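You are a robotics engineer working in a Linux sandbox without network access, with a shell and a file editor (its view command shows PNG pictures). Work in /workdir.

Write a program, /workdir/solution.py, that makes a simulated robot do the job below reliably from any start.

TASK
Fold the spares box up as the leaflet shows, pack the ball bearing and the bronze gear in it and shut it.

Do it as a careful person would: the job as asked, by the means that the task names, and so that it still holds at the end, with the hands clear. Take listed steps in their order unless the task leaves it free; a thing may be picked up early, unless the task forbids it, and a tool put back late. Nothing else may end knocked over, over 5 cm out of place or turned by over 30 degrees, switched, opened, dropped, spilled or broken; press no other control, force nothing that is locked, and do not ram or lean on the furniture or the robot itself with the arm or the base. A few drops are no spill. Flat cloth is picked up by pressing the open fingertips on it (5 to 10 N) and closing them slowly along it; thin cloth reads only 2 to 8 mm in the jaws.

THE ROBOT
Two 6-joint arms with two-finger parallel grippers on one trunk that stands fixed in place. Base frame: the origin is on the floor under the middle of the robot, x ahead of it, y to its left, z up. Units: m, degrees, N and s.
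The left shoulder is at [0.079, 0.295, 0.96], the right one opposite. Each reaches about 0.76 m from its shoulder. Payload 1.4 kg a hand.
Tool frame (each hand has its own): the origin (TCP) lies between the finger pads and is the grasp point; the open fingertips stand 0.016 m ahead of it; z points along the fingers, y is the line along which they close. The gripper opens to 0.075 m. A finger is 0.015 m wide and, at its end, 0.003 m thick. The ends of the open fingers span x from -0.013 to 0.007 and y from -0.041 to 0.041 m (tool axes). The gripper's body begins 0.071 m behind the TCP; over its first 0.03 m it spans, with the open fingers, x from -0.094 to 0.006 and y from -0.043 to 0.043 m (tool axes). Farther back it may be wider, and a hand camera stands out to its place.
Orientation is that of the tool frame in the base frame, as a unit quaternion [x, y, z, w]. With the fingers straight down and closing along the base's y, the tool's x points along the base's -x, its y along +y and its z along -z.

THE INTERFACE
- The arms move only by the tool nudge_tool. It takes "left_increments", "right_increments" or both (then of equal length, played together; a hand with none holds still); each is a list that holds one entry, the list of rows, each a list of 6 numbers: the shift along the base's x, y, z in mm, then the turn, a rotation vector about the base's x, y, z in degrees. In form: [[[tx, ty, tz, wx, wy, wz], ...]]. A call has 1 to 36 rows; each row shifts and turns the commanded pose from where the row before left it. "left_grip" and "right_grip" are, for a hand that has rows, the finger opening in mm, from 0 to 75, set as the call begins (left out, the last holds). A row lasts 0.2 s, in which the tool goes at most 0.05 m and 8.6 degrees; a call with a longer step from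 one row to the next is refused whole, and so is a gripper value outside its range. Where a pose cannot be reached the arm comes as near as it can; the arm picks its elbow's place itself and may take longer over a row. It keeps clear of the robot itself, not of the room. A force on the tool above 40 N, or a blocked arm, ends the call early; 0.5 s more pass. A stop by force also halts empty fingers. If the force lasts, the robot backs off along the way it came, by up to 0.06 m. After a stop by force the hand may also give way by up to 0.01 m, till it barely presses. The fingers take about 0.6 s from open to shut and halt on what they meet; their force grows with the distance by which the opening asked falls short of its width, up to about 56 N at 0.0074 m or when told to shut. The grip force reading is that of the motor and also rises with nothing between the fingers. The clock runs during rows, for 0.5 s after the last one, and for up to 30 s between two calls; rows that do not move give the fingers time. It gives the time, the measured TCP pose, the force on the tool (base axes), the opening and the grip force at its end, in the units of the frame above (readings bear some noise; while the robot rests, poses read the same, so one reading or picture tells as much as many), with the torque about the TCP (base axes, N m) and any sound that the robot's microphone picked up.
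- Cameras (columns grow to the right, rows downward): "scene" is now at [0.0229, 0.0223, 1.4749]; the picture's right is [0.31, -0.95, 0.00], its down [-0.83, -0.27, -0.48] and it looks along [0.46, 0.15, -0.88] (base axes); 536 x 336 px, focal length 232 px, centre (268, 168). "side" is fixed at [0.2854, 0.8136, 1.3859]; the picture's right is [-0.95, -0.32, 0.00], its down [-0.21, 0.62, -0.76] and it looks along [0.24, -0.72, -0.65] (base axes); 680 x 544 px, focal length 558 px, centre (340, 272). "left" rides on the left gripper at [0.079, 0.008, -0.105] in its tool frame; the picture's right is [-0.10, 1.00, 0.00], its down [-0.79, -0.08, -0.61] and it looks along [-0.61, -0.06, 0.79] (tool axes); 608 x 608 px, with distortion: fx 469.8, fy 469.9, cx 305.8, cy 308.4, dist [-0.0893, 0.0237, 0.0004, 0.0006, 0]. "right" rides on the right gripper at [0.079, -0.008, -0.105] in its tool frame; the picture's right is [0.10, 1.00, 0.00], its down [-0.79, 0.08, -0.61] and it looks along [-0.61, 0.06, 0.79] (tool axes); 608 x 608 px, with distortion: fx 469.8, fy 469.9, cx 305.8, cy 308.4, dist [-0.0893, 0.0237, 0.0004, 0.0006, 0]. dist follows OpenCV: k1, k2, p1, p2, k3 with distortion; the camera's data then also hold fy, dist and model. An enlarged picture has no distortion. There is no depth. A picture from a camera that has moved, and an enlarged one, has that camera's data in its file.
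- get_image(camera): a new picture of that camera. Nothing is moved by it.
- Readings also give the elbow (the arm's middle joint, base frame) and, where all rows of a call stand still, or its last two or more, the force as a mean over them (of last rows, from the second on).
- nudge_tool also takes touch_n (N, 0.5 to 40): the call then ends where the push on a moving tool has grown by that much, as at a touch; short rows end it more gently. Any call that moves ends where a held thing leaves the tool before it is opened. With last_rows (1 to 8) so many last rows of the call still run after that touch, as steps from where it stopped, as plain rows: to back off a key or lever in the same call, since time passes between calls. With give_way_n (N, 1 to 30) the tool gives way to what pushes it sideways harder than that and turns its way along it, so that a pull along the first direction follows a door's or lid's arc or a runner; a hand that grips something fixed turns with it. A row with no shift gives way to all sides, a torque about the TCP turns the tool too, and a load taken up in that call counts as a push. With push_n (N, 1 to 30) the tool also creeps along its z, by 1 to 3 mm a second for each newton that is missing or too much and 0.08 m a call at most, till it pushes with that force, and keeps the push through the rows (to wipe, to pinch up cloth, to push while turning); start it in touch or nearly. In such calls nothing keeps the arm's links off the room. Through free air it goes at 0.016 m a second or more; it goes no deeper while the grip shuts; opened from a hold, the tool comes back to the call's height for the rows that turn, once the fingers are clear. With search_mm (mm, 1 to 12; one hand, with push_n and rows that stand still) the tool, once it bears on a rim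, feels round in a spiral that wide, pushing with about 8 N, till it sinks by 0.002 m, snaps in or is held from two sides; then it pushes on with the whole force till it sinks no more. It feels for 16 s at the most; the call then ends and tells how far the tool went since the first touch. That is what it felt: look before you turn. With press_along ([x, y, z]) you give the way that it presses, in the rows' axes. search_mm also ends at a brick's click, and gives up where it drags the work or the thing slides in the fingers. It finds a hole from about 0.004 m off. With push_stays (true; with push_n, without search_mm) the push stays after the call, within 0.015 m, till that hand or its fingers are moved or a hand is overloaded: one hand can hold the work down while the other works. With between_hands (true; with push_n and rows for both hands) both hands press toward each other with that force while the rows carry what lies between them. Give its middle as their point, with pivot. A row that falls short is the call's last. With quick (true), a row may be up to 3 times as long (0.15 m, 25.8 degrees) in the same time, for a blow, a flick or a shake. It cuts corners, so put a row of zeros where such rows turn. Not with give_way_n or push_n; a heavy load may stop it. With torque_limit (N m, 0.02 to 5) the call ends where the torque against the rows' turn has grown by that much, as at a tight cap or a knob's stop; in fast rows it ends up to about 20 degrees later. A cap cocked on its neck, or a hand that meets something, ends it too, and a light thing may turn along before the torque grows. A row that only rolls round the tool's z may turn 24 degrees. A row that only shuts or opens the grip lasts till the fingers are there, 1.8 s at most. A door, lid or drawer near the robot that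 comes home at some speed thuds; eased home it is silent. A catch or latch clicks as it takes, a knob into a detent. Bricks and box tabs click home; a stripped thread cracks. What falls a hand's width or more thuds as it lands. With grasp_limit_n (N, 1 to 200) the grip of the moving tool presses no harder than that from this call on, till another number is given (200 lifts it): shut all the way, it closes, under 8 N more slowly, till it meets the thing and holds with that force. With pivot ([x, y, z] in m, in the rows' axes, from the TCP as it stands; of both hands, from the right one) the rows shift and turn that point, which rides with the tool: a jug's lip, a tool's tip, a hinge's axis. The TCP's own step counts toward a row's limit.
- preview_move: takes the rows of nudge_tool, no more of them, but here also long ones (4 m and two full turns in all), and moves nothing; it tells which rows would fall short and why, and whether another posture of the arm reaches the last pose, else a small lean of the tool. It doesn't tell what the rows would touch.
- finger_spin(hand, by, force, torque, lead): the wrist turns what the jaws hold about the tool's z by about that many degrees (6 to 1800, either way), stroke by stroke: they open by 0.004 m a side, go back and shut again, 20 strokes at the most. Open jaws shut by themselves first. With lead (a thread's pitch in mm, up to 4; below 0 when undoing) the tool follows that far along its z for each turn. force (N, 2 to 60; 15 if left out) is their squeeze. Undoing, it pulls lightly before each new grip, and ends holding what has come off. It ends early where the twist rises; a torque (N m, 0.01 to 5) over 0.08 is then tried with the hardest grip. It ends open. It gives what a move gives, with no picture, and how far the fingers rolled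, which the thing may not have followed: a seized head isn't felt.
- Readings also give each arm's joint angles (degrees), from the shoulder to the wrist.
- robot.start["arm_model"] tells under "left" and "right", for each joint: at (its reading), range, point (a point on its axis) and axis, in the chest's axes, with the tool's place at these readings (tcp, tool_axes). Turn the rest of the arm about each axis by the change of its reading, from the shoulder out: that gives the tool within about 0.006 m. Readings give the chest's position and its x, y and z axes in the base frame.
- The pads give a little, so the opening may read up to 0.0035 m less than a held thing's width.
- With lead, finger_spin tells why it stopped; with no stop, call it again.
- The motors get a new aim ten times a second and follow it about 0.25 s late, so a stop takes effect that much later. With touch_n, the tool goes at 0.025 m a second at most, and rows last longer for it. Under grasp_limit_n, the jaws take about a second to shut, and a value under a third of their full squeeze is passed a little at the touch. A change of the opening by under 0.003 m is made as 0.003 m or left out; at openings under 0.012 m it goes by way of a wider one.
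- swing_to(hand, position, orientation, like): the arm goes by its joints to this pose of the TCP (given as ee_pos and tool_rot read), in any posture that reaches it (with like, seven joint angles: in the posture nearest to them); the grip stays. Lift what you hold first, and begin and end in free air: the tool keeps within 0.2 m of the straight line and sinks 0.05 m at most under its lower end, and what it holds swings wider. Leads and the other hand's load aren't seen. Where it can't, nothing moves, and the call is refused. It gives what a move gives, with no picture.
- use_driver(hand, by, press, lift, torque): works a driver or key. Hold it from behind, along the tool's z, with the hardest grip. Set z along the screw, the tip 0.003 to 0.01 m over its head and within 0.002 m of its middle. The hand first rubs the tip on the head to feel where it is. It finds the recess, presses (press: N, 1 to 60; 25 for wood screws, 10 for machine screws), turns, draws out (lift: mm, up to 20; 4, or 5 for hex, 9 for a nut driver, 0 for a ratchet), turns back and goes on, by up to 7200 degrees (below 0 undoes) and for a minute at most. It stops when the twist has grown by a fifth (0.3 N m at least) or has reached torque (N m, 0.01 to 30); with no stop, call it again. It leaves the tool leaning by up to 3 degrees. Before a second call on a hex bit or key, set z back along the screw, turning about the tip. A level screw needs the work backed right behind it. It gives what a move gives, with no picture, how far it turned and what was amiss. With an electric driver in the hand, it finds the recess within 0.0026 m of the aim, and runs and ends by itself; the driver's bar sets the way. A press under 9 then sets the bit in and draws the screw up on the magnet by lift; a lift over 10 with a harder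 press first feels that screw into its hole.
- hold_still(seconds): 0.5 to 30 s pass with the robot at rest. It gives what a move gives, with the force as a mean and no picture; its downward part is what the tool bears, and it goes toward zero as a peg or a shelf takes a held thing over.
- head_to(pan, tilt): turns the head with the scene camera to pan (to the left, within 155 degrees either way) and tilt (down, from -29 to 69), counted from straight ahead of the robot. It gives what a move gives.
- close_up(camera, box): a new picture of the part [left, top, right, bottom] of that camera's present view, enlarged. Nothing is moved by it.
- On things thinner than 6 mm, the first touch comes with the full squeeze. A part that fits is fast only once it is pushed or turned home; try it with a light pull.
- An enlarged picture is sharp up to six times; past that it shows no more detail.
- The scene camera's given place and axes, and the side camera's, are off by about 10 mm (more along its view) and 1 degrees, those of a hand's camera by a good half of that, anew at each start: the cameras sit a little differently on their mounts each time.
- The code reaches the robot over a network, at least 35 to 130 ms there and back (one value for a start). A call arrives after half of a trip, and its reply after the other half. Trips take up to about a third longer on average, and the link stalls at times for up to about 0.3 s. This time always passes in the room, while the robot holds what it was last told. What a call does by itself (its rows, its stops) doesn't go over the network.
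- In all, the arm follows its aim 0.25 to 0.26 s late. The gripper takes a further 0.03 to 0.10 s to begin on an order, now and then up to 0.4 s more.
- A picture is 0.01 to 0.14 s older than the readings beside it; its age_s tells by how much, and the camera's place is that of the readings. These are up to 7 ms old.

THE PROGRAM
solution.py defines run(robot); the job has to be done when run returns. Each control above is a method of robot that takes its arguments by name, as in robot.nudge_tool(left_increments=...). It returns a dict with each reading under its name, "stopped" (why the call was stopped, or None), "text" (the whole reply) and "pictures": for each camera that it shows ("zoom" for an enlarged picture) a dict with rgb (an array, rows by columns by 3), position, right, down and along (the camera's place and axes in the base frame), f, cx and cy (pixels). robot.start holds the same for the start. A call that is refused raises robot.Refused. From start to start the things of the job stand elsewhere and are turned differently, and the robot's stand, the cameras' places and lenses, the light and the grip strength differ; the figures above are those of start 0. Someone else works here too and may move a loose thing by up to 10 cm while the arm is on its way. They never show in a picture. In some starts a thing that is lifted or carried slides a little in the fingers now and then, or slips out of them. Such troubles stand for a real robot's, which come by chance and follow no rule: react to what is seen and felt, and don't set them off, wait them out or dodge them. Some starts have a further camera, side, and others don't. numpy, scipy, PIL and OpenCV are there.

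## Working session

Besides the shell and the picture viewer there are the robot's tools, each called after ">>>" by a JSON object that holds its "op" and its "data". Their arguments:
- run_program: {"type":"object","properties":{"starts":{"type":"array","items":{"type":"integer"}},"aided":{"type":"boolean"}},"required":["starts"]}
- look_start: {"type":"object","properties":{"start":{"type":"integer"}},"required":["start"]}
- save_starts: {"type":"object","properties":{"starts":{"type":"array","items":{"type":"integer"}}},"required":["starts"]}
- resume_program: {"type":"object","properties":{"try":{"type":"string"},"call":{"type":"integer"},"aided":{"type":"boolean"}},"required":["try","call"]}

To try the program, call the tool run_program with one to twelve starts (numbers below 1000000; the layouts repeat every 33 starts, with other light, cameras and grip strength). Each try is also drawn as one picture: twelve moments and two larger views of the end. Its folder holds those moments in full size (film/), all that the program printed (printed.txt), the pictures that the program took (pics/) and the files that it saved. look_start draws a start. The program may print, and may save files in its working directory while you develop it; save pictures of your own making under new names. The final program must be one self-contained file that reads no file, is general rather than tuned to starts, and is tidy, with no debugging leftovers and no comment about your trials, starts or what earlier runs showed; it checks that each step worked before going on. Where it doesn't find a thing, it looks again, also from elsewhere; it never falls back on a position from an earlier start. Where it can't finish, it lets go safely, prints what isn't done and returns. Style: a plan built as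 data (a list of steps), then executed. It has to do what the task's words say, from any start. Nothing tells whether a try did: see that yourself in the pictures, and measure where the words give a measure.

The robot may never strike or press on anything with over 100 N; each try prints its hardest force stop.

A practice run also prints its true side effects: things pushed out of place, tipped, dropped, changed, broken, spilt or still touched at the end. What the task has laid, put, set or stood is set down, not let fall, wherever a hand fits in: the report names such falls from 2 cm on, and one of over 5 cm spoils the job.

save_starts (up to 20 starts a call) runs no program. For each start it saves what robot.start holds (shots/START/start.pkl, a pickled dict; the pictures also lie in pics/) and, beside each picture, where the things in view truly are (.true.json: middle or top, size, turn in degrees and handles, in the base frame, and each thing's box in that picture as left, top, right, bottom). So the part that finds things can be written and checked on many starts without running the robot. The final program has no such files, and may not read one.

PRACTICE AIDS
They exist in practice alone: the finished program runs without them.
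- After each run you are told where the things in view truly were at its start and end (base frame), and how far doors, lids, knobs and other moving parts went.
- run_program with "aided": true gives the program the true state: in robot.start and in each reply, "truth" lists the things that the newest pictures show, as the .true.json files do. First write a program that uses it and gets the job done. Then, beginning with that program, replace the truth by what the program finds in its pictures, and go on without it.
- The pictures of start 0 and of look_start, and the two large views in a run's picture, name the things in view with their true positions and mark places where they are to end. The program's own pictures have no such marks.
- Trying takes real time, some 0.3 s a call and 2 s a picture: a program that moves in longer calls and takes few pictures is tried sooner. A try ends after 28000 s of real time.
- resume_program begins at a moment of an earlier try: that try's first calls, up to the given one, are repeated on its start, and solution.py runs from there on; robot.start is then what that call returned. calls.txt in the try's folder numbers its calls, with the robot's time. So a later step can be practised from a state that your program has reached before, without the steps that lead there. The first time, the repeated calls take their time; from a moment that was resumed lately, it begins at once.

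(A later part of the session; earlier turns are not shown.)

```bash
cd /workdir; cat dev/e_box.py dev/e_see.py
```

```text
# ---------------------------------------------------------------- the box

def mirrored(half):
    return half + [(-x, y) for x, y in half[::-1]]


# Panels of the flat blank: parent, a point on the crease, the direction away from the crease, and the outline.
PANELS = {
    "base": (None, (0, 0), (1, 0), mirrored([(76.4, -76.5), (76.4, 76.6)])),
    "front wall": ("base", (0, -76.5), (0, -1), mirrored([(78, -76.5), (78, -121.6)])),
    "wall top": ("front wall", (0, -121.6), (0, -1), mirrored([(73.5, -121.6), (73.5, -128.3)])),
    "inner wall": ("wall top", (0, -128.3), (0, -1), mirrored(
        [(73.2, -128.3), (70.6, -170.2), (60, -170.2), (57, -173.2), (27, -173.2), (24, -170.2)])),
    "back wall": ("base", (0, 76.6), (0, 1), mirrored([(76, 76.6), (76, 121.6)])),
    "lid": ("back wall", (0, 121.6), (0, 1), mirrored([(72, 121.6), (72, 264.5)])),
    "lid flap": ("lid", (0, 264.5), (0, 1), mirrored([(66, 264.5), (55.1, 299)])),
}
for hand, way in (("right", 1), ("left", -1)):
    for name, parent, crease, out, shape in (
            ("side", "base", (76.4, 0), (1, 0), [(76.4, -73.2), (121.3, -73.2), (121.3, 73.2), (76.4, 73.2)]),
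            ("front ear", hand + " side", (99.6, -73.2), (0, -1),
             [(79.9, -73.2), (79.9, -130.8), (109.5, -130.8), (119.3, -111), (119.3, -73.2)]),
            ("back ear", hand + " side", (99.6, 73.2), (0, 1),
             [(79.9, 73.2), (79.9, 124.9), (109.3, 124.9), (119.3, 104.9), (119.3, 73.2)]),
            ("lid wing", "lid", (72, 192), (1, 0),
             [(72, 127.6), (81.1, 130.1), (90.1, 137.8), (99.2, 150.4), (108.4, 168), (108.4, 242.7), (72, 256.2)])):
        PANELS[hand + " " + name] = (parent, (way * crease[0], crease[1]), (way * out[0], out[1]),
                                     [(way * x, y) for x, y in shape])


class Box:
    """Where the box lies, and how far each crease is folded."""

    def __init__(self, centre, yaw, angles=None):
        self.centre, self.yaw = vec(centre[0], centre[1], 0), yaw
        self.angles = {name: 0.0 for name in PANELS} | (angles or {})

    def folded(self, angles):
        return Box(self.centre, self.yaw, self.angles | angles)

    @cached_property
    def frames(self):
        """For each panel, R and t that take its points from the flat blank to the world."""
        turns = rot(np.array([self.angles[name] * vec(out[1], -out[0], 0) for name, (_, _, out, _) in PANELS.items()]))
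        frames = {"base": (rot_z(self.yaw), self.centre)}
        for (name, (parent, crease, _, _)), turn in zip(PANELS.items(), turns):
            if parent:
                (R, t), pivot = frames[parent], vec(*crease, CARD / 2)
                frames[name] = R @ turn, t + R @ (pivot - turn @ pivot)
        return frames

    def at(self, name, *p):
        R, t = self.frames[name]
        return R @ vec(*p) + t

    def crease(self, name):
        """Origin and axes of a crease: away from it in the parent's plane, along it, and out of the parent's inner face."""
        parent, crease, out, _ = PANELS[name]
        R, t = self.frames[parent]
        return R @ vec(*crease, CARD / 2) + t, R @ np.array([[out[0], -out[1], 0], [out[1], out[0], 0], [0, 0, 1.0]])

    def panel(self, name):
        """Origin and axes of a panel: away from its crease, along it, and out of its inner face."""
        origin, axes = self.crease(name)
        return origin, axes @ rot(-self.angles[name] * EY)

    def points(self, names=PANELS):
        """Points all over these panels."""
        return np.concatenate([np.zeros((0, 3))] + [SURFACES[name] @ self.frames[name][0].T + self.frames[name][1] for name in names])

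    def raised_points(self, names):
        points = self.points(names)
        return points[points[:, 2] > 2 * CARD]

    def edge_height(self, name):
        origin, axes = self.panel(name)
        return (origin + axes @ vec(span(name), 0, -CARD / 2))[2]

    def toward(self, other, share, turned_share=None):
        """The box part of the way to where another lies, and to how it is folded."""
        turn = wrap(other.yaw - self.yaw) * (share if turned_share is None else turned_share)
        return Box(self.centre + share * (other.centre - self.centre), self.yaw + turn,
                   {name: angle + share * (other.angles[name] - angle) for name, angle in self.angles.items()})


def surface_points(outline, step=9):
    corners = np.array(outline, float)
    rim = [a + t * (b - a) for a, b in zip(corners, np.roll(corners, -1, 0))
           for t in np.linspace(0, 1, 1 + int(norm(b - a) / 6), endpoint=False)]
    low, high = corners.min(0), corners.max(0)
    inner = [(x, y) for x in np.arange(low[0] + step, high[0], 1.5 * step) for y in np.arange(low[1] + step, high[1], 1.5 * step)
             if cv2.pointPolygonTest(corners.astype(np.float32), (x, y), True) > 4]
    return np.array([(x, y, CARD / 2) for x, y in rim + inner])


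def extent(name):
    """A panel's length from its crease, and its two ends along the crease."""
    _, crease, out, outline = PANELS[name]
    corners = np.array(outline) - crease
    along = corners @ [-out[1], out[0]]
    return (corners @ out).max(), along.min(), along.max()


def span(name):
    """A panel's length, without the tabs of the inner wall."""
    return 42 if name == "inner wall" else extent(name)[0]


def carried(name):
    """A panel and all that hang on it."""
    return [name] + [panel for child in PANELS if PANELS[child][0] == name for panel in carried(child)]


SURFACES = {name: surface_points(panel[3]) for name, panel in PANELS.items()}
THINGS = {"ball bearing": (52, 18), "bronze gear": (54, 16)}       # width and height


def thing_points(name):
    """Points round a thing's upper rim, from the middle of its foot."""
    width, height = THINGS[name]
    turns = np.arange(0, 360, 15)
    return vecs(width / 2 * cosd(turns), width / 2 * sind(turns), height)


# ---------------------------------------------------------------- finding things in pictures

class Overhead:
    """Part of a picture, laid on a level plane at the height z. Columns run along x and rows along y."""

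    def __init__(self, view, low, high, step=1.0, z=0.0):
        self.eye, self.low, self.step, self.z = view.p, vec(*low[:2]), step, z
        self.places = vecs(*np.meshgrid(*(np.arange(a, b, step) for a, b in zip(self.low, high))), z)
        self.rgb = view.sample(view.project(self.places))
        self.tint = blueness(self.rgb)

    def pixels(self, P):
        sight = P - self.eye
        return (self.eye[:2] + sight[..., :2] * (self.z - self.eye[2]) / sight[..., 2:] - self.low) / self.step

    def cardness(self, tints):
        """1 on the card's blue faces, -1 on its cut edges and on the table, about 0 on what is grey."""
        wood, card = tints
        return np.nan_to_num(np.clip(2.2 * (self.tint - wood) / (card - wood) - 1.1, -1, 1)).astype(np.float32)


def cut_edges():
    """Short pieces of the card's cut edges: their panels' numbers, their corners and the ways they face."""
    pieces = []
    for number, (name, (_, _, _, outline)) in enumerate(PANELS.items()):
        creases = [(vec(*crease), vec(*out)) for other, (parent, crease, out, _) in PANELS.items() if parent and name in (other, parent)]
        corners = np.array(outline, float)
        sense = np.sign(cv2.contourArea(corners.astype(np.float32), True))
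        for a, b in zip(corners, np.roll(corners, -1, 0)):
            if all(abs((a - crease) @ out) + abs((b - crease) @ out) > 1 for crease, out in creases):
                ends = np.linspace(a, b, 2 + int(norm(b - a) / 8))
                pieces += [(number, [(*p, 0), (*q, 0), (*q, CARD), (*p, CARD)], sense * cross(unit(vec(*b - a, 0)), EZ))
                           for p, q in zip(ends, ends[1:])]
    return [np.array(part) for part in zip(*pieces)]


def bounds(outline):
    """Eight lines (a, b, c) round an outline: inside it, a x + b y + c is below 0 for all of them."""
    return np.resize(ConvexHull(outline).equations, (8, 3))


CUT_EDGES = cut_edges()
BOUNDS = np.array([bounds(panel[3]) for panel in PANELS.values()])
FACES = [np.array([[(x, y, z) for x, y in panel[3]] for z in (0, CARD)]) for panel in PANELS.values()]


def corners_of(box):
    return np.concatenate([faces.reshape(-1, 3) @ R.T + t for faces, (R, t) in zip(FACES, box.frames.values())])


def sketch(box, top, fine=2):
    """How much of each pixel of an overhead picture the box's faces would cover."""
    R, t = [np.array(part) for part in zip(*box.frames.values())]
    numbers, quads, facing = CUT_EDGES
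    quads = quads @ inverse(R[numbers]) + t[numbers, None]
    quads = quads[dot(turned(R[numbers], facing), top.eye - quads[:, 0]) > 0]
    points, eye = (quads.mean(1) - t[:, None]) @ R - CARD / 2 * EZ, (top.eye - t[:, None]) @ R - CARD / 2 * EZ
    share = points[..., 2:] / (points[..., 2:] - eye[..., 2:] + 1e-9)
    crossing = points + share * (eye - points) + EZ
    hidden = ((crossing @ inverse(BOUNDS)).max(-1) < 0) & (share[..., 0] > 0.002) & (share[..., 0] < 1)

    def dots(P):
        return np.round(((top.pixels(P) + 0.5) * fine - 0.5) * 16).astype(np.int32)

    height, width = top.tint.shape
    picture = np.zeros((height * fine, width * fine), np.uint8)
    ends = np.cumsum([len(face) for faces in FACES for face in faces])
    for face in np.split(dots(corners_of(box)), ends[:-1]):
        cv2.fillPoly(picture, [face], 255, shift=4)
    for quad in dots(quads[~hidden.any(0)]):
        cv2.fillConvexPoly(picture, quad, 0, shift=4)
    return cv2.resize(picture, (width, height), interpolation=cv2.INTER_AREA).astype(np.float32) / 255


def least_angle(box, name):
    """A panel cannot be bent back into the table."""
    parent = PANELS[name][0]
    return 0 if parent == "base" else max(least_angle(box, parent) - box.angles[parent], -60 if "ear" in name else -25)


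class Likeness:
    """Fits a box to an overhead picture. Creases of which it shows nothing stay as they are expected to be."""

    def __init__(self, top, tints, expected, things=()):
        self.top, self.seen, self.expected = top, top.cardness(tints), expected
        for place in things:
            cv2.circle(self.seen, top.pixels(place + 9 * EZ).astype(int).tolist(), int(33 / top.step), 0, -1)

    def score(self, box):
        surprise = np.abs(vec(*box.angles.values()) - vec(*self.expected.angles.values()))
        return np.vdot(sketch(box, self.top), self.seen) * self.top.step ** 2 - np.minimum(3 * surprise, 50 + 0.3 * surprise).sum()

    def placed(self, box, yaws):
        """The box at the place and turn at which it matches best."""
        middle, found = self.top.places.mean((0, 1)), []
        for yaw in yaws:
            trial = Box(middle - rot_z(yaw) @ vec(0, 60, 0), yaw, box.angles)
            cover = sketch(trial, self.top)
            _, score, _, spot = cv2.minMaxLoc(cv2.filter2D(self.seen, -1, cover, borderType=cv2.BORDER_CONSTANT))
            shift = (vec(*spot) - np.array(cover.shape[::-1]) // 2) * self.top.step
            found.append((score, Box(trial.centre[:2] + shift, yaw, box.angles)))
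        return max(found, key=lambda pair: pair[0])[1]

    def scanned(self, box, names):
        """The box with these creases, one after the other, at the angles that match best."""
        for name in names:
            angles = [box.angles[name], self.expected.angles[name], *np.arange(least_angle(box, name), 150, 4)]
            box = max((box.folded({name: angle}) for angle in angles), key=self.score)
        return box

    def refined(self, box, free, sizes):
        """The box after all small changes of its place and of the free creases that improve the match."""
        arm = rot_z(-box.yaw) @ (corners_of(box).mean(0) - box.centre)

        def made(x):
            trial = Box(x[:2] - (rot_z(x[2]) @ arm)[:2], x[2], box.angles | dict(zip(free, x[3:])))
            return trial.folded({name: max(trial.angles[name], least_angle(trial, name)) for name in free})

        moves = np.diag([1, 1, 0.4] + [0.7 if name in ("back wall", "lid") else 2 for name in free])
        moves = np.array([*moves] + [2 * np.eye(len(moves))[3 + free.index(PANELS[name][0])] - 2.5 * np.eye(len(moves))[k]
                                     for k, name in enumerate(free, 3) if PANELS[name][0] in free and "ear" not in name])
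        x = np.r_[(box.centre + rot_z(box.yaw) @ arm)[:2], box.yaw, [box.angles[name] for name in free]]
        best, before = self.score(box), x
        for size in sizes:
            drift, before = x - before, x
            for move in [drift, *moves * size]:
                for step in (move, -move):
                    while (score := self.score(made(x + step))) > best + 1:
                        best, x = score, x + step
        return made(x)

    def agreement(self, box):
        """The share of the box's outline that the picture bears out."""
        cover = sketch(box, self.top)
        rim = np.abs(cover - cv2.GaussianBlur(cover, (0, 0), 5 / self.top.step))
        return np.vdot(rim * (2 * cover - 1), self.seen) / rim.sum()


def find_thing(view, name, tints, low, high):
    """The foot of the bearing (bright rings round a dark one) or the gear (an orange disc) in a rectangle, or None."""
    top = Overhead(view, low[:2] - 36, high[:2] + 36, z=THINGS[name][1] - 1)
    radius = np.hypot(*np.mgrid[-36:37, -36:37])

    def mean(picture, inner, outer):
        ring = ((radius >= inner) & (radius < outer)).astype(np.float32)
        return cv2.filter2D(np.nan_to_num(picture, nan=np.nanmean(picture)).astype(np.float32), -1, ring / ring.sum())

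    if np.isnan(top.tint).all():
        return None
    if name == "ball bearing":
        light = np.log(top.rgb.sum(-1) + 20)
        match = np.minimum(mean(light, 12.5, 15.5), mean(light, 22, 25)) - mean(light, 17, 20.5)
        match *= match > 0.4
    else:
        orange = np.clip((tints[0] - top.tint) / 0.12, 0, 1)
        glow = orange * top.rgb[..., 0] ** 2
        match = (mean(glow, 9, 24) - mean(glow, 27, 31)) * (mean(orange, 9, 24) - mean(orange, 29, 35) > 0.6)
    _, score, _, (column, row) = cv2.minMaxLoc(match[36:-36, 36:-36])
    return top.places[row + 36, column + 36] * [1, 1, 0] if score > 0 else None


class Table:
    """The table's front edge, and the room that the robot's body and all that stands about leave over it."""

    LOW, STEP = vec(-100, -700, 0), 10

    def __init__(self, view, tints, box, things):
        top = Overhead(view, (170, -700), (900, 700), 5)
        seen = top.cardness(tints)
        x, wood = top.places[0, :, 0], ndimage.binary_opening(seen < -0.65, np.ones((3, 3)))
        self.front = np.percentile(x[wood[80:200].argmax(1)], 40) + 12
        known = ndimage.binary_dilation(sketch(box, top) > 0, iterations=3)
        for place in things:
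            known |= norm(top.places - place) < 50
        taken = ndimage.binary_opening(~wood & ~known, np.ones((2, 2))) & (x > self.front + 15)
        first = np.where(taken.any(1), taken.argmax(1), len(x) - 1)
        light = top.rgb.sum(-1)
        pale = ndimage.maximum_filter1d(light, 5)[np.arange(len(first)), first] > 1.3 * np.median(light[wood])
        lean = 0.4 * ndimage.median_filter(pale * 1.0, 9)
        cells = self.LOW + self.STEP * np.stack(np.indices((100, 140, 50)), -1)
        x_, z = cells[..., 0], cells[..., 2]
        filled = (x_ >= (x[first][::2, None] + lean[::2, None] * z)) & (z < 330) | (x_ < 175) & (z < 145)
        self.distances = self.STEP * (ndimage.distance_transform_edt(~filled) - 0.5)

    def room(self, points):
        return ndimage.map_coordinates(self.distances, np.moveaxis((points - self.LOW) / self.STEP, -1, 0), order=1, mode="nearest")
```

```bash
cd /workdir; cat dev/f_plan.py; cat dev/h_job.py
```

```text
# ---------------------------------------------------------------- choosing how to hold the hands

# A finger by height over its tip: where its sloping edge lies along the tool's x, and how thick it is.
FIN_HEIGHT, FIN_EDGE, FIN_THICK = np.array([(0, -5.5, 2.5), (16, -20, 6), (26, -30, 8), (36, -40, 12), (56, -62, 21), (71, -95, 27)]).T
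FIN_FRONT = 6.5
PARKED = {"left": (vec(290, 330, 190), down(0, (-20, 0, 0))), "right": (vec(290, -330, 190), down(0, (-20, 0, 0)))}
AWAY = {"left": (vec(240, 430, 190), down(25, (-20, 0, 0))), "right": (vec(240, -430, 190), down(-25, (-20, 0, 0)))}
HOLDS = np.array([down(heading, lean * vec(cosd(way), sind(way), 0)) for heading in range(0, 360, 15)
                  for lean in (0, 12, 24, 36, 48) for way in range(0, 360, 30) if lean or not way])

FINGER_SKIN = np.array([(x, way * np.interp(h, FIN_HEIGHT, FIN_THICK), -h) for h in range(0, 56, 3) for way in (-1, 1)
                        for x in np.linspace(FIN_FRONT, np.interp(h, FIN_HEIGHT, FIN_EDGE), 4 + h // 3)], np.float32)


def finger_points(gap=0, step=2):
    """Points along the fingers' edges, from the middle of the fingertips in the tool's axes."""
    h = np.r_[0:30:step, 30:71:5]
    edge, thick = np.interp(h, FIN_HEIGHT, FIN_EDGE), np.interp(h, FIN_HEIGHT, FIN_THICK)
    return np.concatenate([vecs(x, way * (gap / 2 + thick), -h) for x in (FIN_FRONT, edge) for way in (-1, 1)])


def lowest(R, gap=0):
    """The hand's lowest point, from the middle of the fingertips."""
    points = finger_points(gap) @ inverse(R)
    weight = np.exp(points[..., 2].min(-1, keepdims=True) - points[..., 2]) ** 3
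    return (points * weight[..., None]).sum(-2) / weight.sum(-1)[..., None]


def hand_distances(p, R, gap, points):
    """For each pose, how near the fingers and the gripper's body come to these points."""
    X = inverse(R).astype(np.float32) @ points.T.astype(np.float32) - turned(inverse(R), p).astype(np.float32)[..., None]
    x, y, h = X[:, 0], np.abs(X[:, 1]), -X[:, 2]
    body = np.maximum(np.maximum(np.abs(x + 45) - 53, y - 44), np.abs(h - 98) - 27)
    y -= gap / 2
    near = (x < FIN_FRONT + 12) & (y > -12) & (y < 20 + h / 3) & (h > -12) & (h < 83)
    x, y, h, fingers = x[near], y[near], h[near], np.full_like(body, 12)
    fingers[near] = np.max([x - FIN_FRONT, 0.74 * (np.interp(h, FIN_HEIGHT, FIN_EDGE) - x),
                            y - np.interp(h, FIN_HEIGHT, FIN_THICK), -y, -h, h - 71], 0)
    return fingers.min(1), body.min(1)


def rating(marks):
    return marks.min(0) + 0.1 * marks.mean(0) - 0.1


class Ways:
    """Possible paths of one hand, rated: 1 is ample room everywhere, below 0 won't do.

    A path begins and ends in free air. p, R and load run over the paths and their waypoints; gaps and boxes give
    the opening and the box's state at each waypoint; the fingers may touch the panels named in touched."""

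    def __init__(self, arm, scene, p, R, load, gaps, boxes, touched, merit=1, keep=150):
        count, length = p.shape[:2]
        R, load = np.broadcast_to(R, (count, length, 3, 3)), np.broadcast_to(load, (count, length, 6))
        gaps, merit = np.broadcast_to(gaps, length), np.broadcast_to(merit, count)
        on_table = np.where((load[..., 2] < -5) & (p[..., 2] < 12), p[..., 0], np.inf).min(1)
        merit = np.minimum(merit, (on_table - scene.table.front - 4) / 10)
        index = np.flatnonzero(merit > 0)
        index = index[arm.margin(arm.solve(p[index, length // 2], R[index, length // 2], 1)) > 0]
        q = arm.solve(p[index], R[index], 2)
        forced = q + arm.yielding(q, load[index])
        marks = [merit[index], (np.minimum(arm.margin(q), arm.margin(forced)).min(1) - 4) / 14,
                 (MOST_LAG - arm.lag(q, forced - q).max(1)) / 15]
        marks = np.minimum(marks + [np.full(len(q), 1.3)], 1.3)
        park = arm.solve(*PARKED[arm.side])
        postures = np.concatenate([park + np.c_[[0.4, 0.6, 0.8]] * (q[:, :1] - park), q,
                                   park + np.c_[[0.8, 0.6, 0.4]] * (q[:, -1:] - park)], 1)
        stages = [(k + 3, gaps[i], scene.obstacles(boxes[i], touched if 0 < k < length - 1 else ()))
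                  for k in sorted(range(-3, length + 3), key=lambda k: abs(k - length / 2)) for i in [np.clip(k, 0, length - 1)]]
        order, best = np.argsort(-rating(marks)), np.zeros(0, int)
        for first in range(0, min(len(order), 1200), 200):
            batch = order[first:first + 200]
            bar = np.clip(rating(marks[:, best[-1]]), -0.3, 0.9) if len(best) == keep else -0.3
            for k, gap, obstacles in stages:
                batch = batch[rating(marks[:, batch]) > bar]
                if len(batch):
                    marks[-1, batch] = np.minimum(marks[-1, batch], self.clearance(arm, scene, postures[batch, k], gap, obstacles))
            best = np.r_[best, batch]
            best = best[np.argsort(-rating(marks[:, best]))[:keep]]
            if len(best) == keep and rating(marks[:, best[-1]]) > 0.9:
                break
        self.side, self.index, self.score, self.marks = arm.side, index[best], rating(marks[:, best]), marks.T[best]
        self.p, self.R, self.load = p[self.index], R[self.index], load[self.index]
        self.balls = arm.balls(*arm.chain(np.concatenate([q[best], forced[best, 1:-1], postures[best][:, [1, 2, -3, -2]]], 1)))

    @staticmethod
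    def clearance(arm, scene, q, gap, obstacles):
        p, R, axes, points = arm.true_chain(q)
        balls = arm.balls(p, R, axes, points)
        fingers = finger_points(gap)
        marks = [((balls[..., 2] - RADII).min(1) - 6) / 12, (scene.table.room(balls) - RADII).min(1) / 20,
                 (p[:, 2] + (R[:, 2] @ fingers[fingers[:, 2] < -20].T).min(1) - 4) / 6]
        for points, finger_room in zip(obstacles, (2.5, -20)):
            if len(points):
                fingers, body = hand_distances(p, R, gap, points)
                rest = cKDTree(points).query(balls[:, 10:], distance_upper_bound=80)[0] - RADII[10:]
                marks += [(fingers - finger_room) / 6, (body - 4) / 10, (rest.min(1) - 8) / 15]
        return np.min(marks, 0)

    def path(self, i):
        return list(zip(self.p[i], self.R[i], self.load[i]))


def best_pair(holder, worker):
    """The best paths of a hand that holds still and one that works: their rating and their numbers."""
    best, length = (-9, 0, 0), holder.p.shape[1]
    still = holder.balls[:, [length - 2, 2 * length - 3]]
    rooms = cKDTree(still.reshape(-1, 3)).query(worker.balls, distance_upper_bound=130)[0] - RADII
    owner, _, kind = np.nonzero(rooms < 80)
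    balls = worker.balls[rooms < 80].astype(np.float32)
    for n, i in enumerate(np.argsort(np.arange(len(holder.score)) % 7, kind="stable")):
        if best[0] > 0.9 or n > 60:
            break
        if holder.score[i] <= best[0]:
            continue
        rest = worker.score[owner] > best[0]
        own, others = still[i].reshape(-1, 3).astype(np.float32), balls[rest]
        squares = dot(own, own)[:, None] + np.einsum("ij,ij->i", others, others) - 2 * own @ others.T
        room = (np.sqrt(np.abs(squares)) - np.tile(RADII, 2).astype(np.float32)[:, None]).min(0) - RADII[kind[rest]]
        score = np.minimum(worker.score, holder.score[i])
        np.minimum.at(score, owner[rest][room < 35], (room[room < 35] - 8) / 20)
        if score.max() > best[0]:
            best = score.max(), i, score.argmax()
    return best


# ---------------------------------------------------------------- looking, and placing the work

# Poses from which a hand's camera sights the flat blank: shift along x and y, height, heading, lean along x and y.
SIGHTS = ((0, 0, 110, 20, -10, -10), (-20, 40, 70, 60, -10, -15), (10, -70, 80, -10, -15, 0), (-60, 0, 60, 90, 0, -15),
          (30, 0, 60, 90, -20, -20), (-40, -30, 60, -30, 0, 0), (-40, 0, 50, 30, 0, -10), (20, 30, 60, 10, -25, 10))
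LATCHED = {"front wall": 89, "wall top": 92, "inner wall": 86} | dict.fromkeys(SIDES + FRONT_EARS, 89)
THINGS_ZONE = vec(200, -520, 0), vec(700, 60, 20)
# Where the box is best worked on: which point of its long axis, at which x, and pairs of its skew and that point's y.
Station = namedtuple("Station", "anchor x skews")
TRAY = Station(0, 400, ((25, 35), (-25, -35)))
LID = Station(193, 400, ((32, 40), (-32, -40)))
SHUT = Station(0, 415, ((-10, -40),))


class Bench(Hands):
    """Keeps track of the box and the things by sight, and brings the box to where the hands can work on it."""

    def __init__(self, rig):
        super().__init__(rig)
        self.tints, self.station, self.agreement = None, None, 0

    def survey(self, pan):
        """Find the flat blank, the things and the free table, and correct the head camera by the blank's known shape."""
        rig, flat = self.rig, Box((0, 0), 0)
        self.park(poses=AWAY)
        rig.turn_head(pan)
        self.tints = np.nanpercentile(Overhead(rig.scene, (330, -350), (600, 400), 4).tint, (25, 94))
        self.box = self.searched(rig.scene, flat, range(0, 360, 6))
        if self.locate_head():
            self.find_things()
            self.table = Table(rig.scene, self.tints, self.box, self.things.values())
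        self.park()

    def searched(self, view, box, yaws):
        return Likeness(Overhead(view, (130, -450), (850, 650), 4), self.tints, box).placed(box, yaws)

    def close_view(self, *boxes):
        corners = np.concatenate([corners_of(box) for box in boxes])
        view = self.rig.scene_view(corners.min(0) - [25, 35, 0], corners.max(0) + [0, 35, 0])
        shadow = view.p + (corners - view.p) * view.p[2] / (view.p[2] - corners[:, 2:])
        return view, shadow.min(0) - 35, shadow.max(0) + 35

    def outline(self):
        points, ways = outline_points()
        return self.box.centre + points @ rot_z(self.box.yaw).T, ways @ rot_z(self.box.yaw).T

    def locate_head(self):
        """Take the head camera's height and tilt from the flat blank; its place over the table and its heading stay."""
        scene, (view, low, high) = self.rig.scene, self.close_view(self.box)
        self.box = Likeness(Overhead(view, low, high), self.tints, self.box).refined(self.box, [], (2, 1))
        if locate_camera(view, *self.outline(), (self.box.centre - view.p) @ view.R, (12, 8, 4, 3, 3, 3)) is None:
            return False
        turn = -rotvec(view.R @ scene.R.T)[2]
        box = Box(scene.p + rot_z(turn) @ (self.box.centre - view.p), self.box.yaw + turn)
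        scene.p, scene.R = view.p, view.R = vec(*scene.p[:2], view.p[2]), rot_z(turn) @ view.R
        likeness = Likeness(Overhead(view, low, high), self.tints, box)
        self.box = likeness.refined(box, [], (1, 0.5, 0.5))
        return likeness.agreement(self.box) > 0.35

    def look(self, expected):
        """See where the box is and how it is folded, after a move that was to leave it as expected."""
        old, touched = self.box, [name for name in PANELS if expected.angles[name] != self.box.angles[name]]
        starts = [Box(expected.centre, expected.yaw, old.toward(expected, share).angles) for share in (1, 0.5, 0)[:1 + 2 * bool(touched)]]
        for _ in range(3):
            view, low, high = self.close_view(*starts)
            coarse, fine = [Overhead(view, low, high, step) for step in (2, 1)]
            tints = np.nanpercentile(fine.tint, (25, 94))
            self.box, likeness = self.fitted(coarse, fine, tints, starts, touched)
            self.agreement = likeness.agreement(self.box)
            if self.agreement > 0.52:
                return
            whole = self.rig.scene_view()
            starts = [self.searched(whole, start, old.yaw + np.arange(-90, 91, 6)) for start in starts]
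        raise Failed("the box cannot be made out")

    def fitted(self, coarse, fine, tints, starts, touched):
        def loose(box):
            return [name for name in PANELS if (name in touched or box.angles[name]) and not (latched and name in LATCHED)]

        fits = []
        for start in starts:
            likeness, latched = Likeness(coarse, tints, start, self.things.values()), start.angles["front wall"] > 80
            box = max(start, likeness.placed(start, start.yaw + np.arange(-9, 10, 3)), key=likeness.score)
            for names in (touched, loose(box)):
                box = likeness.scanned(likeness.refined(box, [], (1, 0.5)), [name for name in loose(box) if name in names])
            box = likeness.refined(box, loose(box), (2, 1))
            fits.append((likeness.score(box) - 30 * len(fits), box, start))
        _, box, start = max(fits, key=lambda fit: fit[0])
        latched = box.angles["front wall"] > 80
        likeness, box = Likeness(fine, tints, start, self.things.values()), box.folded(LATCHED if latched else {})
        box = likeness.scanned(likeness.refined(box, loose(box), (1, 1, 0.5)), loose(box))
        return likeness.refined(box, loose(box), (1, 0.5, 0.5)), likeness

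    def sees(self, name, view, low, high):
        return find_thing(view, name, np.nanpercentile(Overhead(view, low - 90, high + 90, 4).tint, (35, 94)), low, high)

    def find_things(self):
        """Look for both things where they were, round the box and all over the table, with the hands in two postures."""
        missing = list(THINGS)
        for poses in (AWAY, PARKED):
            self.park(poses=poses)
            zones = [(self.box.centre - [130, 130, 0], self.box.centre + [130, 130, 20])] * (self.table is not None and self.latched())
            for low, high in [THINGS_ZONE, *zones, (vec(200, -60, 0), vec(700, 380, 20))]:
                view = self.rig.scene_view(low, high)
                for name in list(missing):
                    if (place := find_thing(view, name, self.tints, low, high)) is not None:
                        self.things[name] = place + CARD * EZ * self.inside(place, 70)
                        missing.remove(name)
                if not missing:
                    return self.park()
        self.park()
        raise Failed("the " + " and the ".join(missing) + " cannot be seen")

    def inside(self, place, within):
        return np.abs(rot_z(-self.box.yaw) @ (place - self.box.centre) - 3 * EY)[:2].max() < within

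    def calibrate(self, poses):
        """Learn where the hands truly are from their cameras' pictures of the flat blank."""
        box, counts = self.box, {side: len(arm.sightings) for side, arm in self.rig.arms.items()}
        for (side, arm), way in zip(self.rig.arms.items(), (-1, 1)):
            axis = np.array([box.at("base", 0, y, 0) for y in range(-100, 201, 20)])
            anchor, views = axis[norm(axis - vec(420, -20 * way, 0)).argmin()], []
            for x, y, z, heading, *lean in poses:
                R = down(way * heading, vec(lean[0], way * lean[1], 0))
                places = anchor + vec(x, way * y, z) + np.outer((0, 40, 80, 120), unit((arm.points[0] - anchor) * [1, 1, 0]))
                ways = self.ways(side, [(places, R)] * 3, 75, [box] * 3, (), merit=vec(1, 0.8, 0.6, 0.4))
                if len(ways.score) and ways.score[0] > 0.2:
                    self.enter(side, ways.path(0)[0], 75)
                    self.rig.settle(side)
                    views.append(self.rig.hand_view(side))
                    self.rig.sight(side, views[-1], *self.outline())
                    if len(views) >= 3 and arm.tips_seen is None:
                        self.rig.sight_fingertips(side, views)
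                    arm.calibrate()
                    arm.goal = None
            self.park(side)
        self.look(box)
        if norm(corners_of(self.box) - corners_of(box)).max() > 3:
            for side, arm in self.rig.arms.items():
                del arm.sightings[counts[side]:]
                arm.calibrate()

    def calibrated(self, count):
        return all(len(arm.sightings) >= count and arm.tips_seen for arm in self.rig.arms.values())

    def clearance(self, box):
        points = box.points()
        return min([self.table.room(points).min()] + [norm((points - place)[:, :2]).min() - 30
                                                      for place in self.things.values() if not self.inside(place, 70)])

    def places(self, station):
        """Free places for the box, the likeliest first, and none too like an earlier one."""
        way = np.sign(cosd(self.box.yaw))
        x, y, skew = grid(range(340, 541, 15), range(-105, 106, 35), np.arange(-75, 76, 12.5))
        yaw = 90 + way * (skew - 90)
        centres = vecs(x, way * y, 0) - station.anchor * rot_z(yaw)[..., 1]
        cost = (np.abs(x - station.x) / 30 + np.min([np.abs(skew - a) / 15 + np.abs(y - b) / 70 for a, b in station.skews], 0)
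                + norm(centres - self.box.centre) / 400 + np.abs(wrap(yaw - self.box.yaw)) / 90)
        cost[centres[:, 0] < self.table.front + 72] = np.inf
        while np.isfinite(cost[k := cost.argmin()]):
            box = Box(centres[k], yaw[k], self.box.angles)
            cost[k] = np.inf
            if self.clearance(box) > 14:
                cost += 2 * ((np.abs(x - x[k]) < 20) & (np.abs(y - y[k]) < 40) & (np.abs(skew - skew[k]) < 15))
                yield box

    def best_place(self, station, plan):
        """The place for the box at which a job rates best, with that rating."""
        here, best = self.box, (-9, self.box)
        try:
            for self.box in list(islice(self.places(station), 24)):
                best = max(best, (plan().score, self.box), key=lambda pair: pair[0])
                if best[0] > 0.85:
                    break
        finally:
            self.box = here
        return best

    def shift(self, target):
        """Slide the box to another place, in several goes if need be."""
        for _ in range(5):
            if norm(target.centre - self.box.centre) < 12 and abs(wrap(target.yaw - self.box.yaw)) < 5:
                return
            least = min(self.clearance(self.box), 12) - 3
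            for shares in ((1, 1), (1, 0.5), (0.5, 0.5), (1, 0), (0.5, 0), (0, 1), (0, 0.5)):
                goal = self.box.toward(Box(target.centre, target.yaw, self.box.angles), *shares)
                if (norm(corners_of(goal) - corners_of(self.box)).max() > 10
                        and all(self.clearance(self.box.toward(goal, share)) > least for share in np.linspace(0.2, 1, 5))
                        and (choice := self.plan_slide(goal)).score > 0.3):
                    break
            else:
                return
            packed = any(self.inside(place, 70) for place in self.things.values())
            self.attempt(self.slide, choice)
            self.look(goal)
            if packed:
                self.find_things()

    def attempt(self, act, *arguments):
        try:
            act(*arguments)
        except Failed as trouble:
            print("Trouble:", trouble)
            self.withdraw()

    def prepared(self, plan, station):
        """The way to do a job, after bringing the box to a better place for it if that is needed."""
        for _ in range(3):
            fresh, self.station = station is not self.station, station
            choice = Choice() if fresh else plan()
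            if choice.score > 0.65:
                return choice
            score, target = self.best_place(station, plan)
            if score < choice.score + 0.15:
                return choice
            self.shift(target)
        return plan()

    def aside_routes(self, name):
        """Ways for a thing to the free table at the right, low over the flat blank."""
        start, others = self.things[name], [place for other, place in self.things.items() if other != name]
        places = vecs(*grid(np.arange(max(self.table.front + 50, 290), 560, 20), (-430, -410, -390)), 0)
        free = [place for place in places[np.argsort(norm(places - vec(340, -450, 0)))]
                if self.table.room(place[None])[0] > 55 and all(norm(place - other) > 85 for other in others)]
        return [[start, start + 26 * EZ, (start + place) / 2 + 26 * EZ, place + 26 * EZ, place] for place in free[:7:3]]

    def packing_routes(self, name):
        """Ways for a thing into the box: low over the table, straight or along the lid, and up only to pass the wall."""
        start, box = self.things[name], self.box
        others = [place for other, place in self.things.items() if other != name]
        places = [box.at("base", x, y, CARD) for y in (2, 24, -20) for x in (30, -30)]
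        near = box.centre + unit((start - box.centre) * [1, 1, 0]) * min(150, norm(start - box.centre))
        lanes = [((start + near) / 2, near)] + [(box.at("base", x, 290, 0), box.at("base", x, 40, 0)) for x in (128, -128)
                                                if (start - box.centre) @ rot_z(box.yaw)[:, 1] > 120]
        low = 60 if norm(start - box.centre) < 150 else 26
        return [[start, start + low * EZ, far + low * EZ, near + low * EZ, near + 60 * EZ, place + 57 * EZ, place]
                for place in [place for place in places if all(norm(place - other) > 56.5 for other in others)][:2]
                for far, near in lanes if min(far[0], near[0]) > min(self.table.front + 15, start[0] - 1)]


# ---------------------------------------------------------------- the plan

# A move is planned, and then done with that plan; it is to leave some creases at these angles.
Move = namedtuple("Move", "plan act angles station", defaults=(None, None))
# A step is tried till it is done. move gives the next move from the moves so far; first are steps to see to before each.
Step = namedtuple("Step", "title done move tries needed first", defaults=(True, ()))


def build_plan(bench):
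    def angle(name):
        return bench.box.angles[name]

    def unplanned(act):
        return Move(lambda: Choice(1), lambda _: act())

    def pinch(name, station):
        angles = {name: angle(name) + 8} | ({"wall top": 1, "front wall": 1} if name == "inner wall" else {})
        return Move(partial(bench.plan_pinch, name), partial(bench.pinch, name), angles, station)

    def fold(name, top, dwell, rest, station):
        angles = {panel: -8 for panel in carried(name) if dwell > 1}
        return Move(partial(bench.plan_fold, name, top), partial(bench.fold, name, top, dwell), angles | {name: rest}, station)

    def fold_up(name, top, dwell, rest, least, station):
        """Pinch a flat panel till a finger fits under its edge, then fold it so far over that it springs back to rest."""
        def move(past):
            strokes = [move.act.func == bench.pinch for move in past]
            missed = bool(past) and not strokes[-1] and angle(name) < 28
            if missed or (angle(name) < 28 and bench.box.edge_height(name) < max(11.5 - 0.8 * sum(strokes), 8.5)):
                return pinch(name, station)
            return fold(name, top + 5 * (bool(past) and angle(name) > least - 14), dwell, rest, station)

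        return Step(f"fold the {name}", lambda: angle(name) >= least, move, 10)

    def carry(name, routes, station):
        def act(choice):
            bench.attempt(bench.take, name, partial(bench.sees, name), choice)
            bench.find_things()

        return lambda past: Move(lambda: bench.plan_take(name, routes(name)), act, {}, station)

    def both_sides():
        return min((bench.plan_pinch(name) for name in SIDES), key=lambda choice: choice.score)

    def recalibrate(_):
        bench.locate_head()
        bench.calibrate(SIGHTS[1:])

    def lid_jobs():
        lifted = bench.plan_lift()
        if lifted.score < 0.6:
            return lifted
        box, bench.box = bench.box, bench.box.folded({"back wall": 34})
        score, bench.box = bench.plan_shut().score, box
        return lifted._replace(score=min(lifted.score, max(score, 0.3)))

    ears = [Step(f"turn in the {name}", lambda name=name: angle(name) >= 78,
                 lambda past, name=name: Move(partial(bench.plan_ear, name), bench.fold_ear, {name: 90, PANELS[name][0]: 81}, TRAY), 4)
            for name in FRONT_EARS + BACK_EARS]
    upright = [Step(f"set the {name} upright", lambda name=name: angle(name) >= 85,
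                    lambda past, name=name: fold(name, 97, 1, 89, TRAY), 2, False) for name in SIDES]
    inner = Step("bend the inner wall", lambda: bench.box.edge_height("inner wall") > 9, lambda past: pinch("inner wall", TRAY), 8)
    lift = Step("raise the back wall", lambda: angle("back wall") + angle("lid") / 2 >= 26,
                lambda past: Move(lid_jobs, bench.lift_lid, {"back wall": 34, "lid": 2}, SHUT), 4)
    shut = {"back wall": 89, "lid": 92, "lid flap": 86} | dict.fromkeys(BACK_EARS + WINGS, 90)
    return [
        Step("find the box and the parts", lambda: bench.table is not None,
             lambda past: unplanned(lambda: bench.survey((0, 20, -15)[len(past)])), 3),
        Step("sight the blank with both hands", lambda: bench.calibrated(2),
             lambda past: unplanned(lambda: bench.calibrate(SIGHTS[3 * len(past) % 6:][:3])), 3),
        *[Step(f"put the {name} aside", lambda name=name: bench.things[name][1] < -375, carry(name, bench.aside_routes, None), 4)
          for name in THINGS],
        Step("sight the blank in the middle", lambda: bench.station is TRAY and bench.calibrated(7),
             lambda past: Move(both_sides, recalibrate, None, TRAY), 3),
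        *[fold_up(name, 147, 25, 88, 85, TRAY) for name in SIDES],
        inner,
        *ears,
        Step("roll the front wall over the ears", bench.latched,
             lambda past: Move(bench.plan_roll, bench.roll, LATCHED, TRAY), 5, first=[*ears[:2], *upright, inner]),
        Step("press the tabs home", lambda: bench.rig.clicks >= 2,
             lambda past: Move(partial(bench.plan_seat, (0, 42, -42)[len(past)]), bench.seat, {}, TRAY), 3, False),
        *[fold_up(name, 160, 22, 95, 86, LID) for name in WINGS],
        fold_up("lid flap", 110, 1, 60, 48, LID),
        lift,
        *[Step(f"pack the {name}", lambda name=name: bench.inside(bench.things[name], 41), carry(name, bench.packing_routes, SHUT), 5)
          for name in THINGS],
        Step("shut the lid", lambda: angle("back wall") > 80 and angle("back wall") + angle("lid") > 173 and angle("lid flap") > 50,
             lambda past: Move(bench.plan_shut, bench.shut, shut, SHUT), 4),
    ]


def execute(bench, step):
    """Try a step till it is seen to be done. Tells whether it is."""
    past = []
    while not step.done() and len(past) < step.tries:
        for earlier in step.first:
            execute(bench, earlier)
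        move = step.move(past)
        past.append(move)
        choice = bench.prepared(move.plan, move.station) if move.station else move.plan()
        if choice.score > 0:
            bench.attempt(move.act, choice)
            if move.angles is not None:
                bench.look(bench.box.folded(move.angles))
        else:
            print("Trouble: no way was found to", step.title)
            break
    return step.done()


def run(robot):
    bench = Bench(Rig(robot))
    plan = build_plan(bench)
    try:
        while plan and (execute(bench, plan[0]) or not plan[0].needed):
            del plan[0]
    except (Failed, robot.Refused) as trouble:
        print("Trouble:", trouble)
        with suppress(Failed, robot.Refused):
            bench.withdraw()
    print("Not done: " + "; ".join(step.title for step in plan) if plan else "The box is folded, packed and shut.")
```

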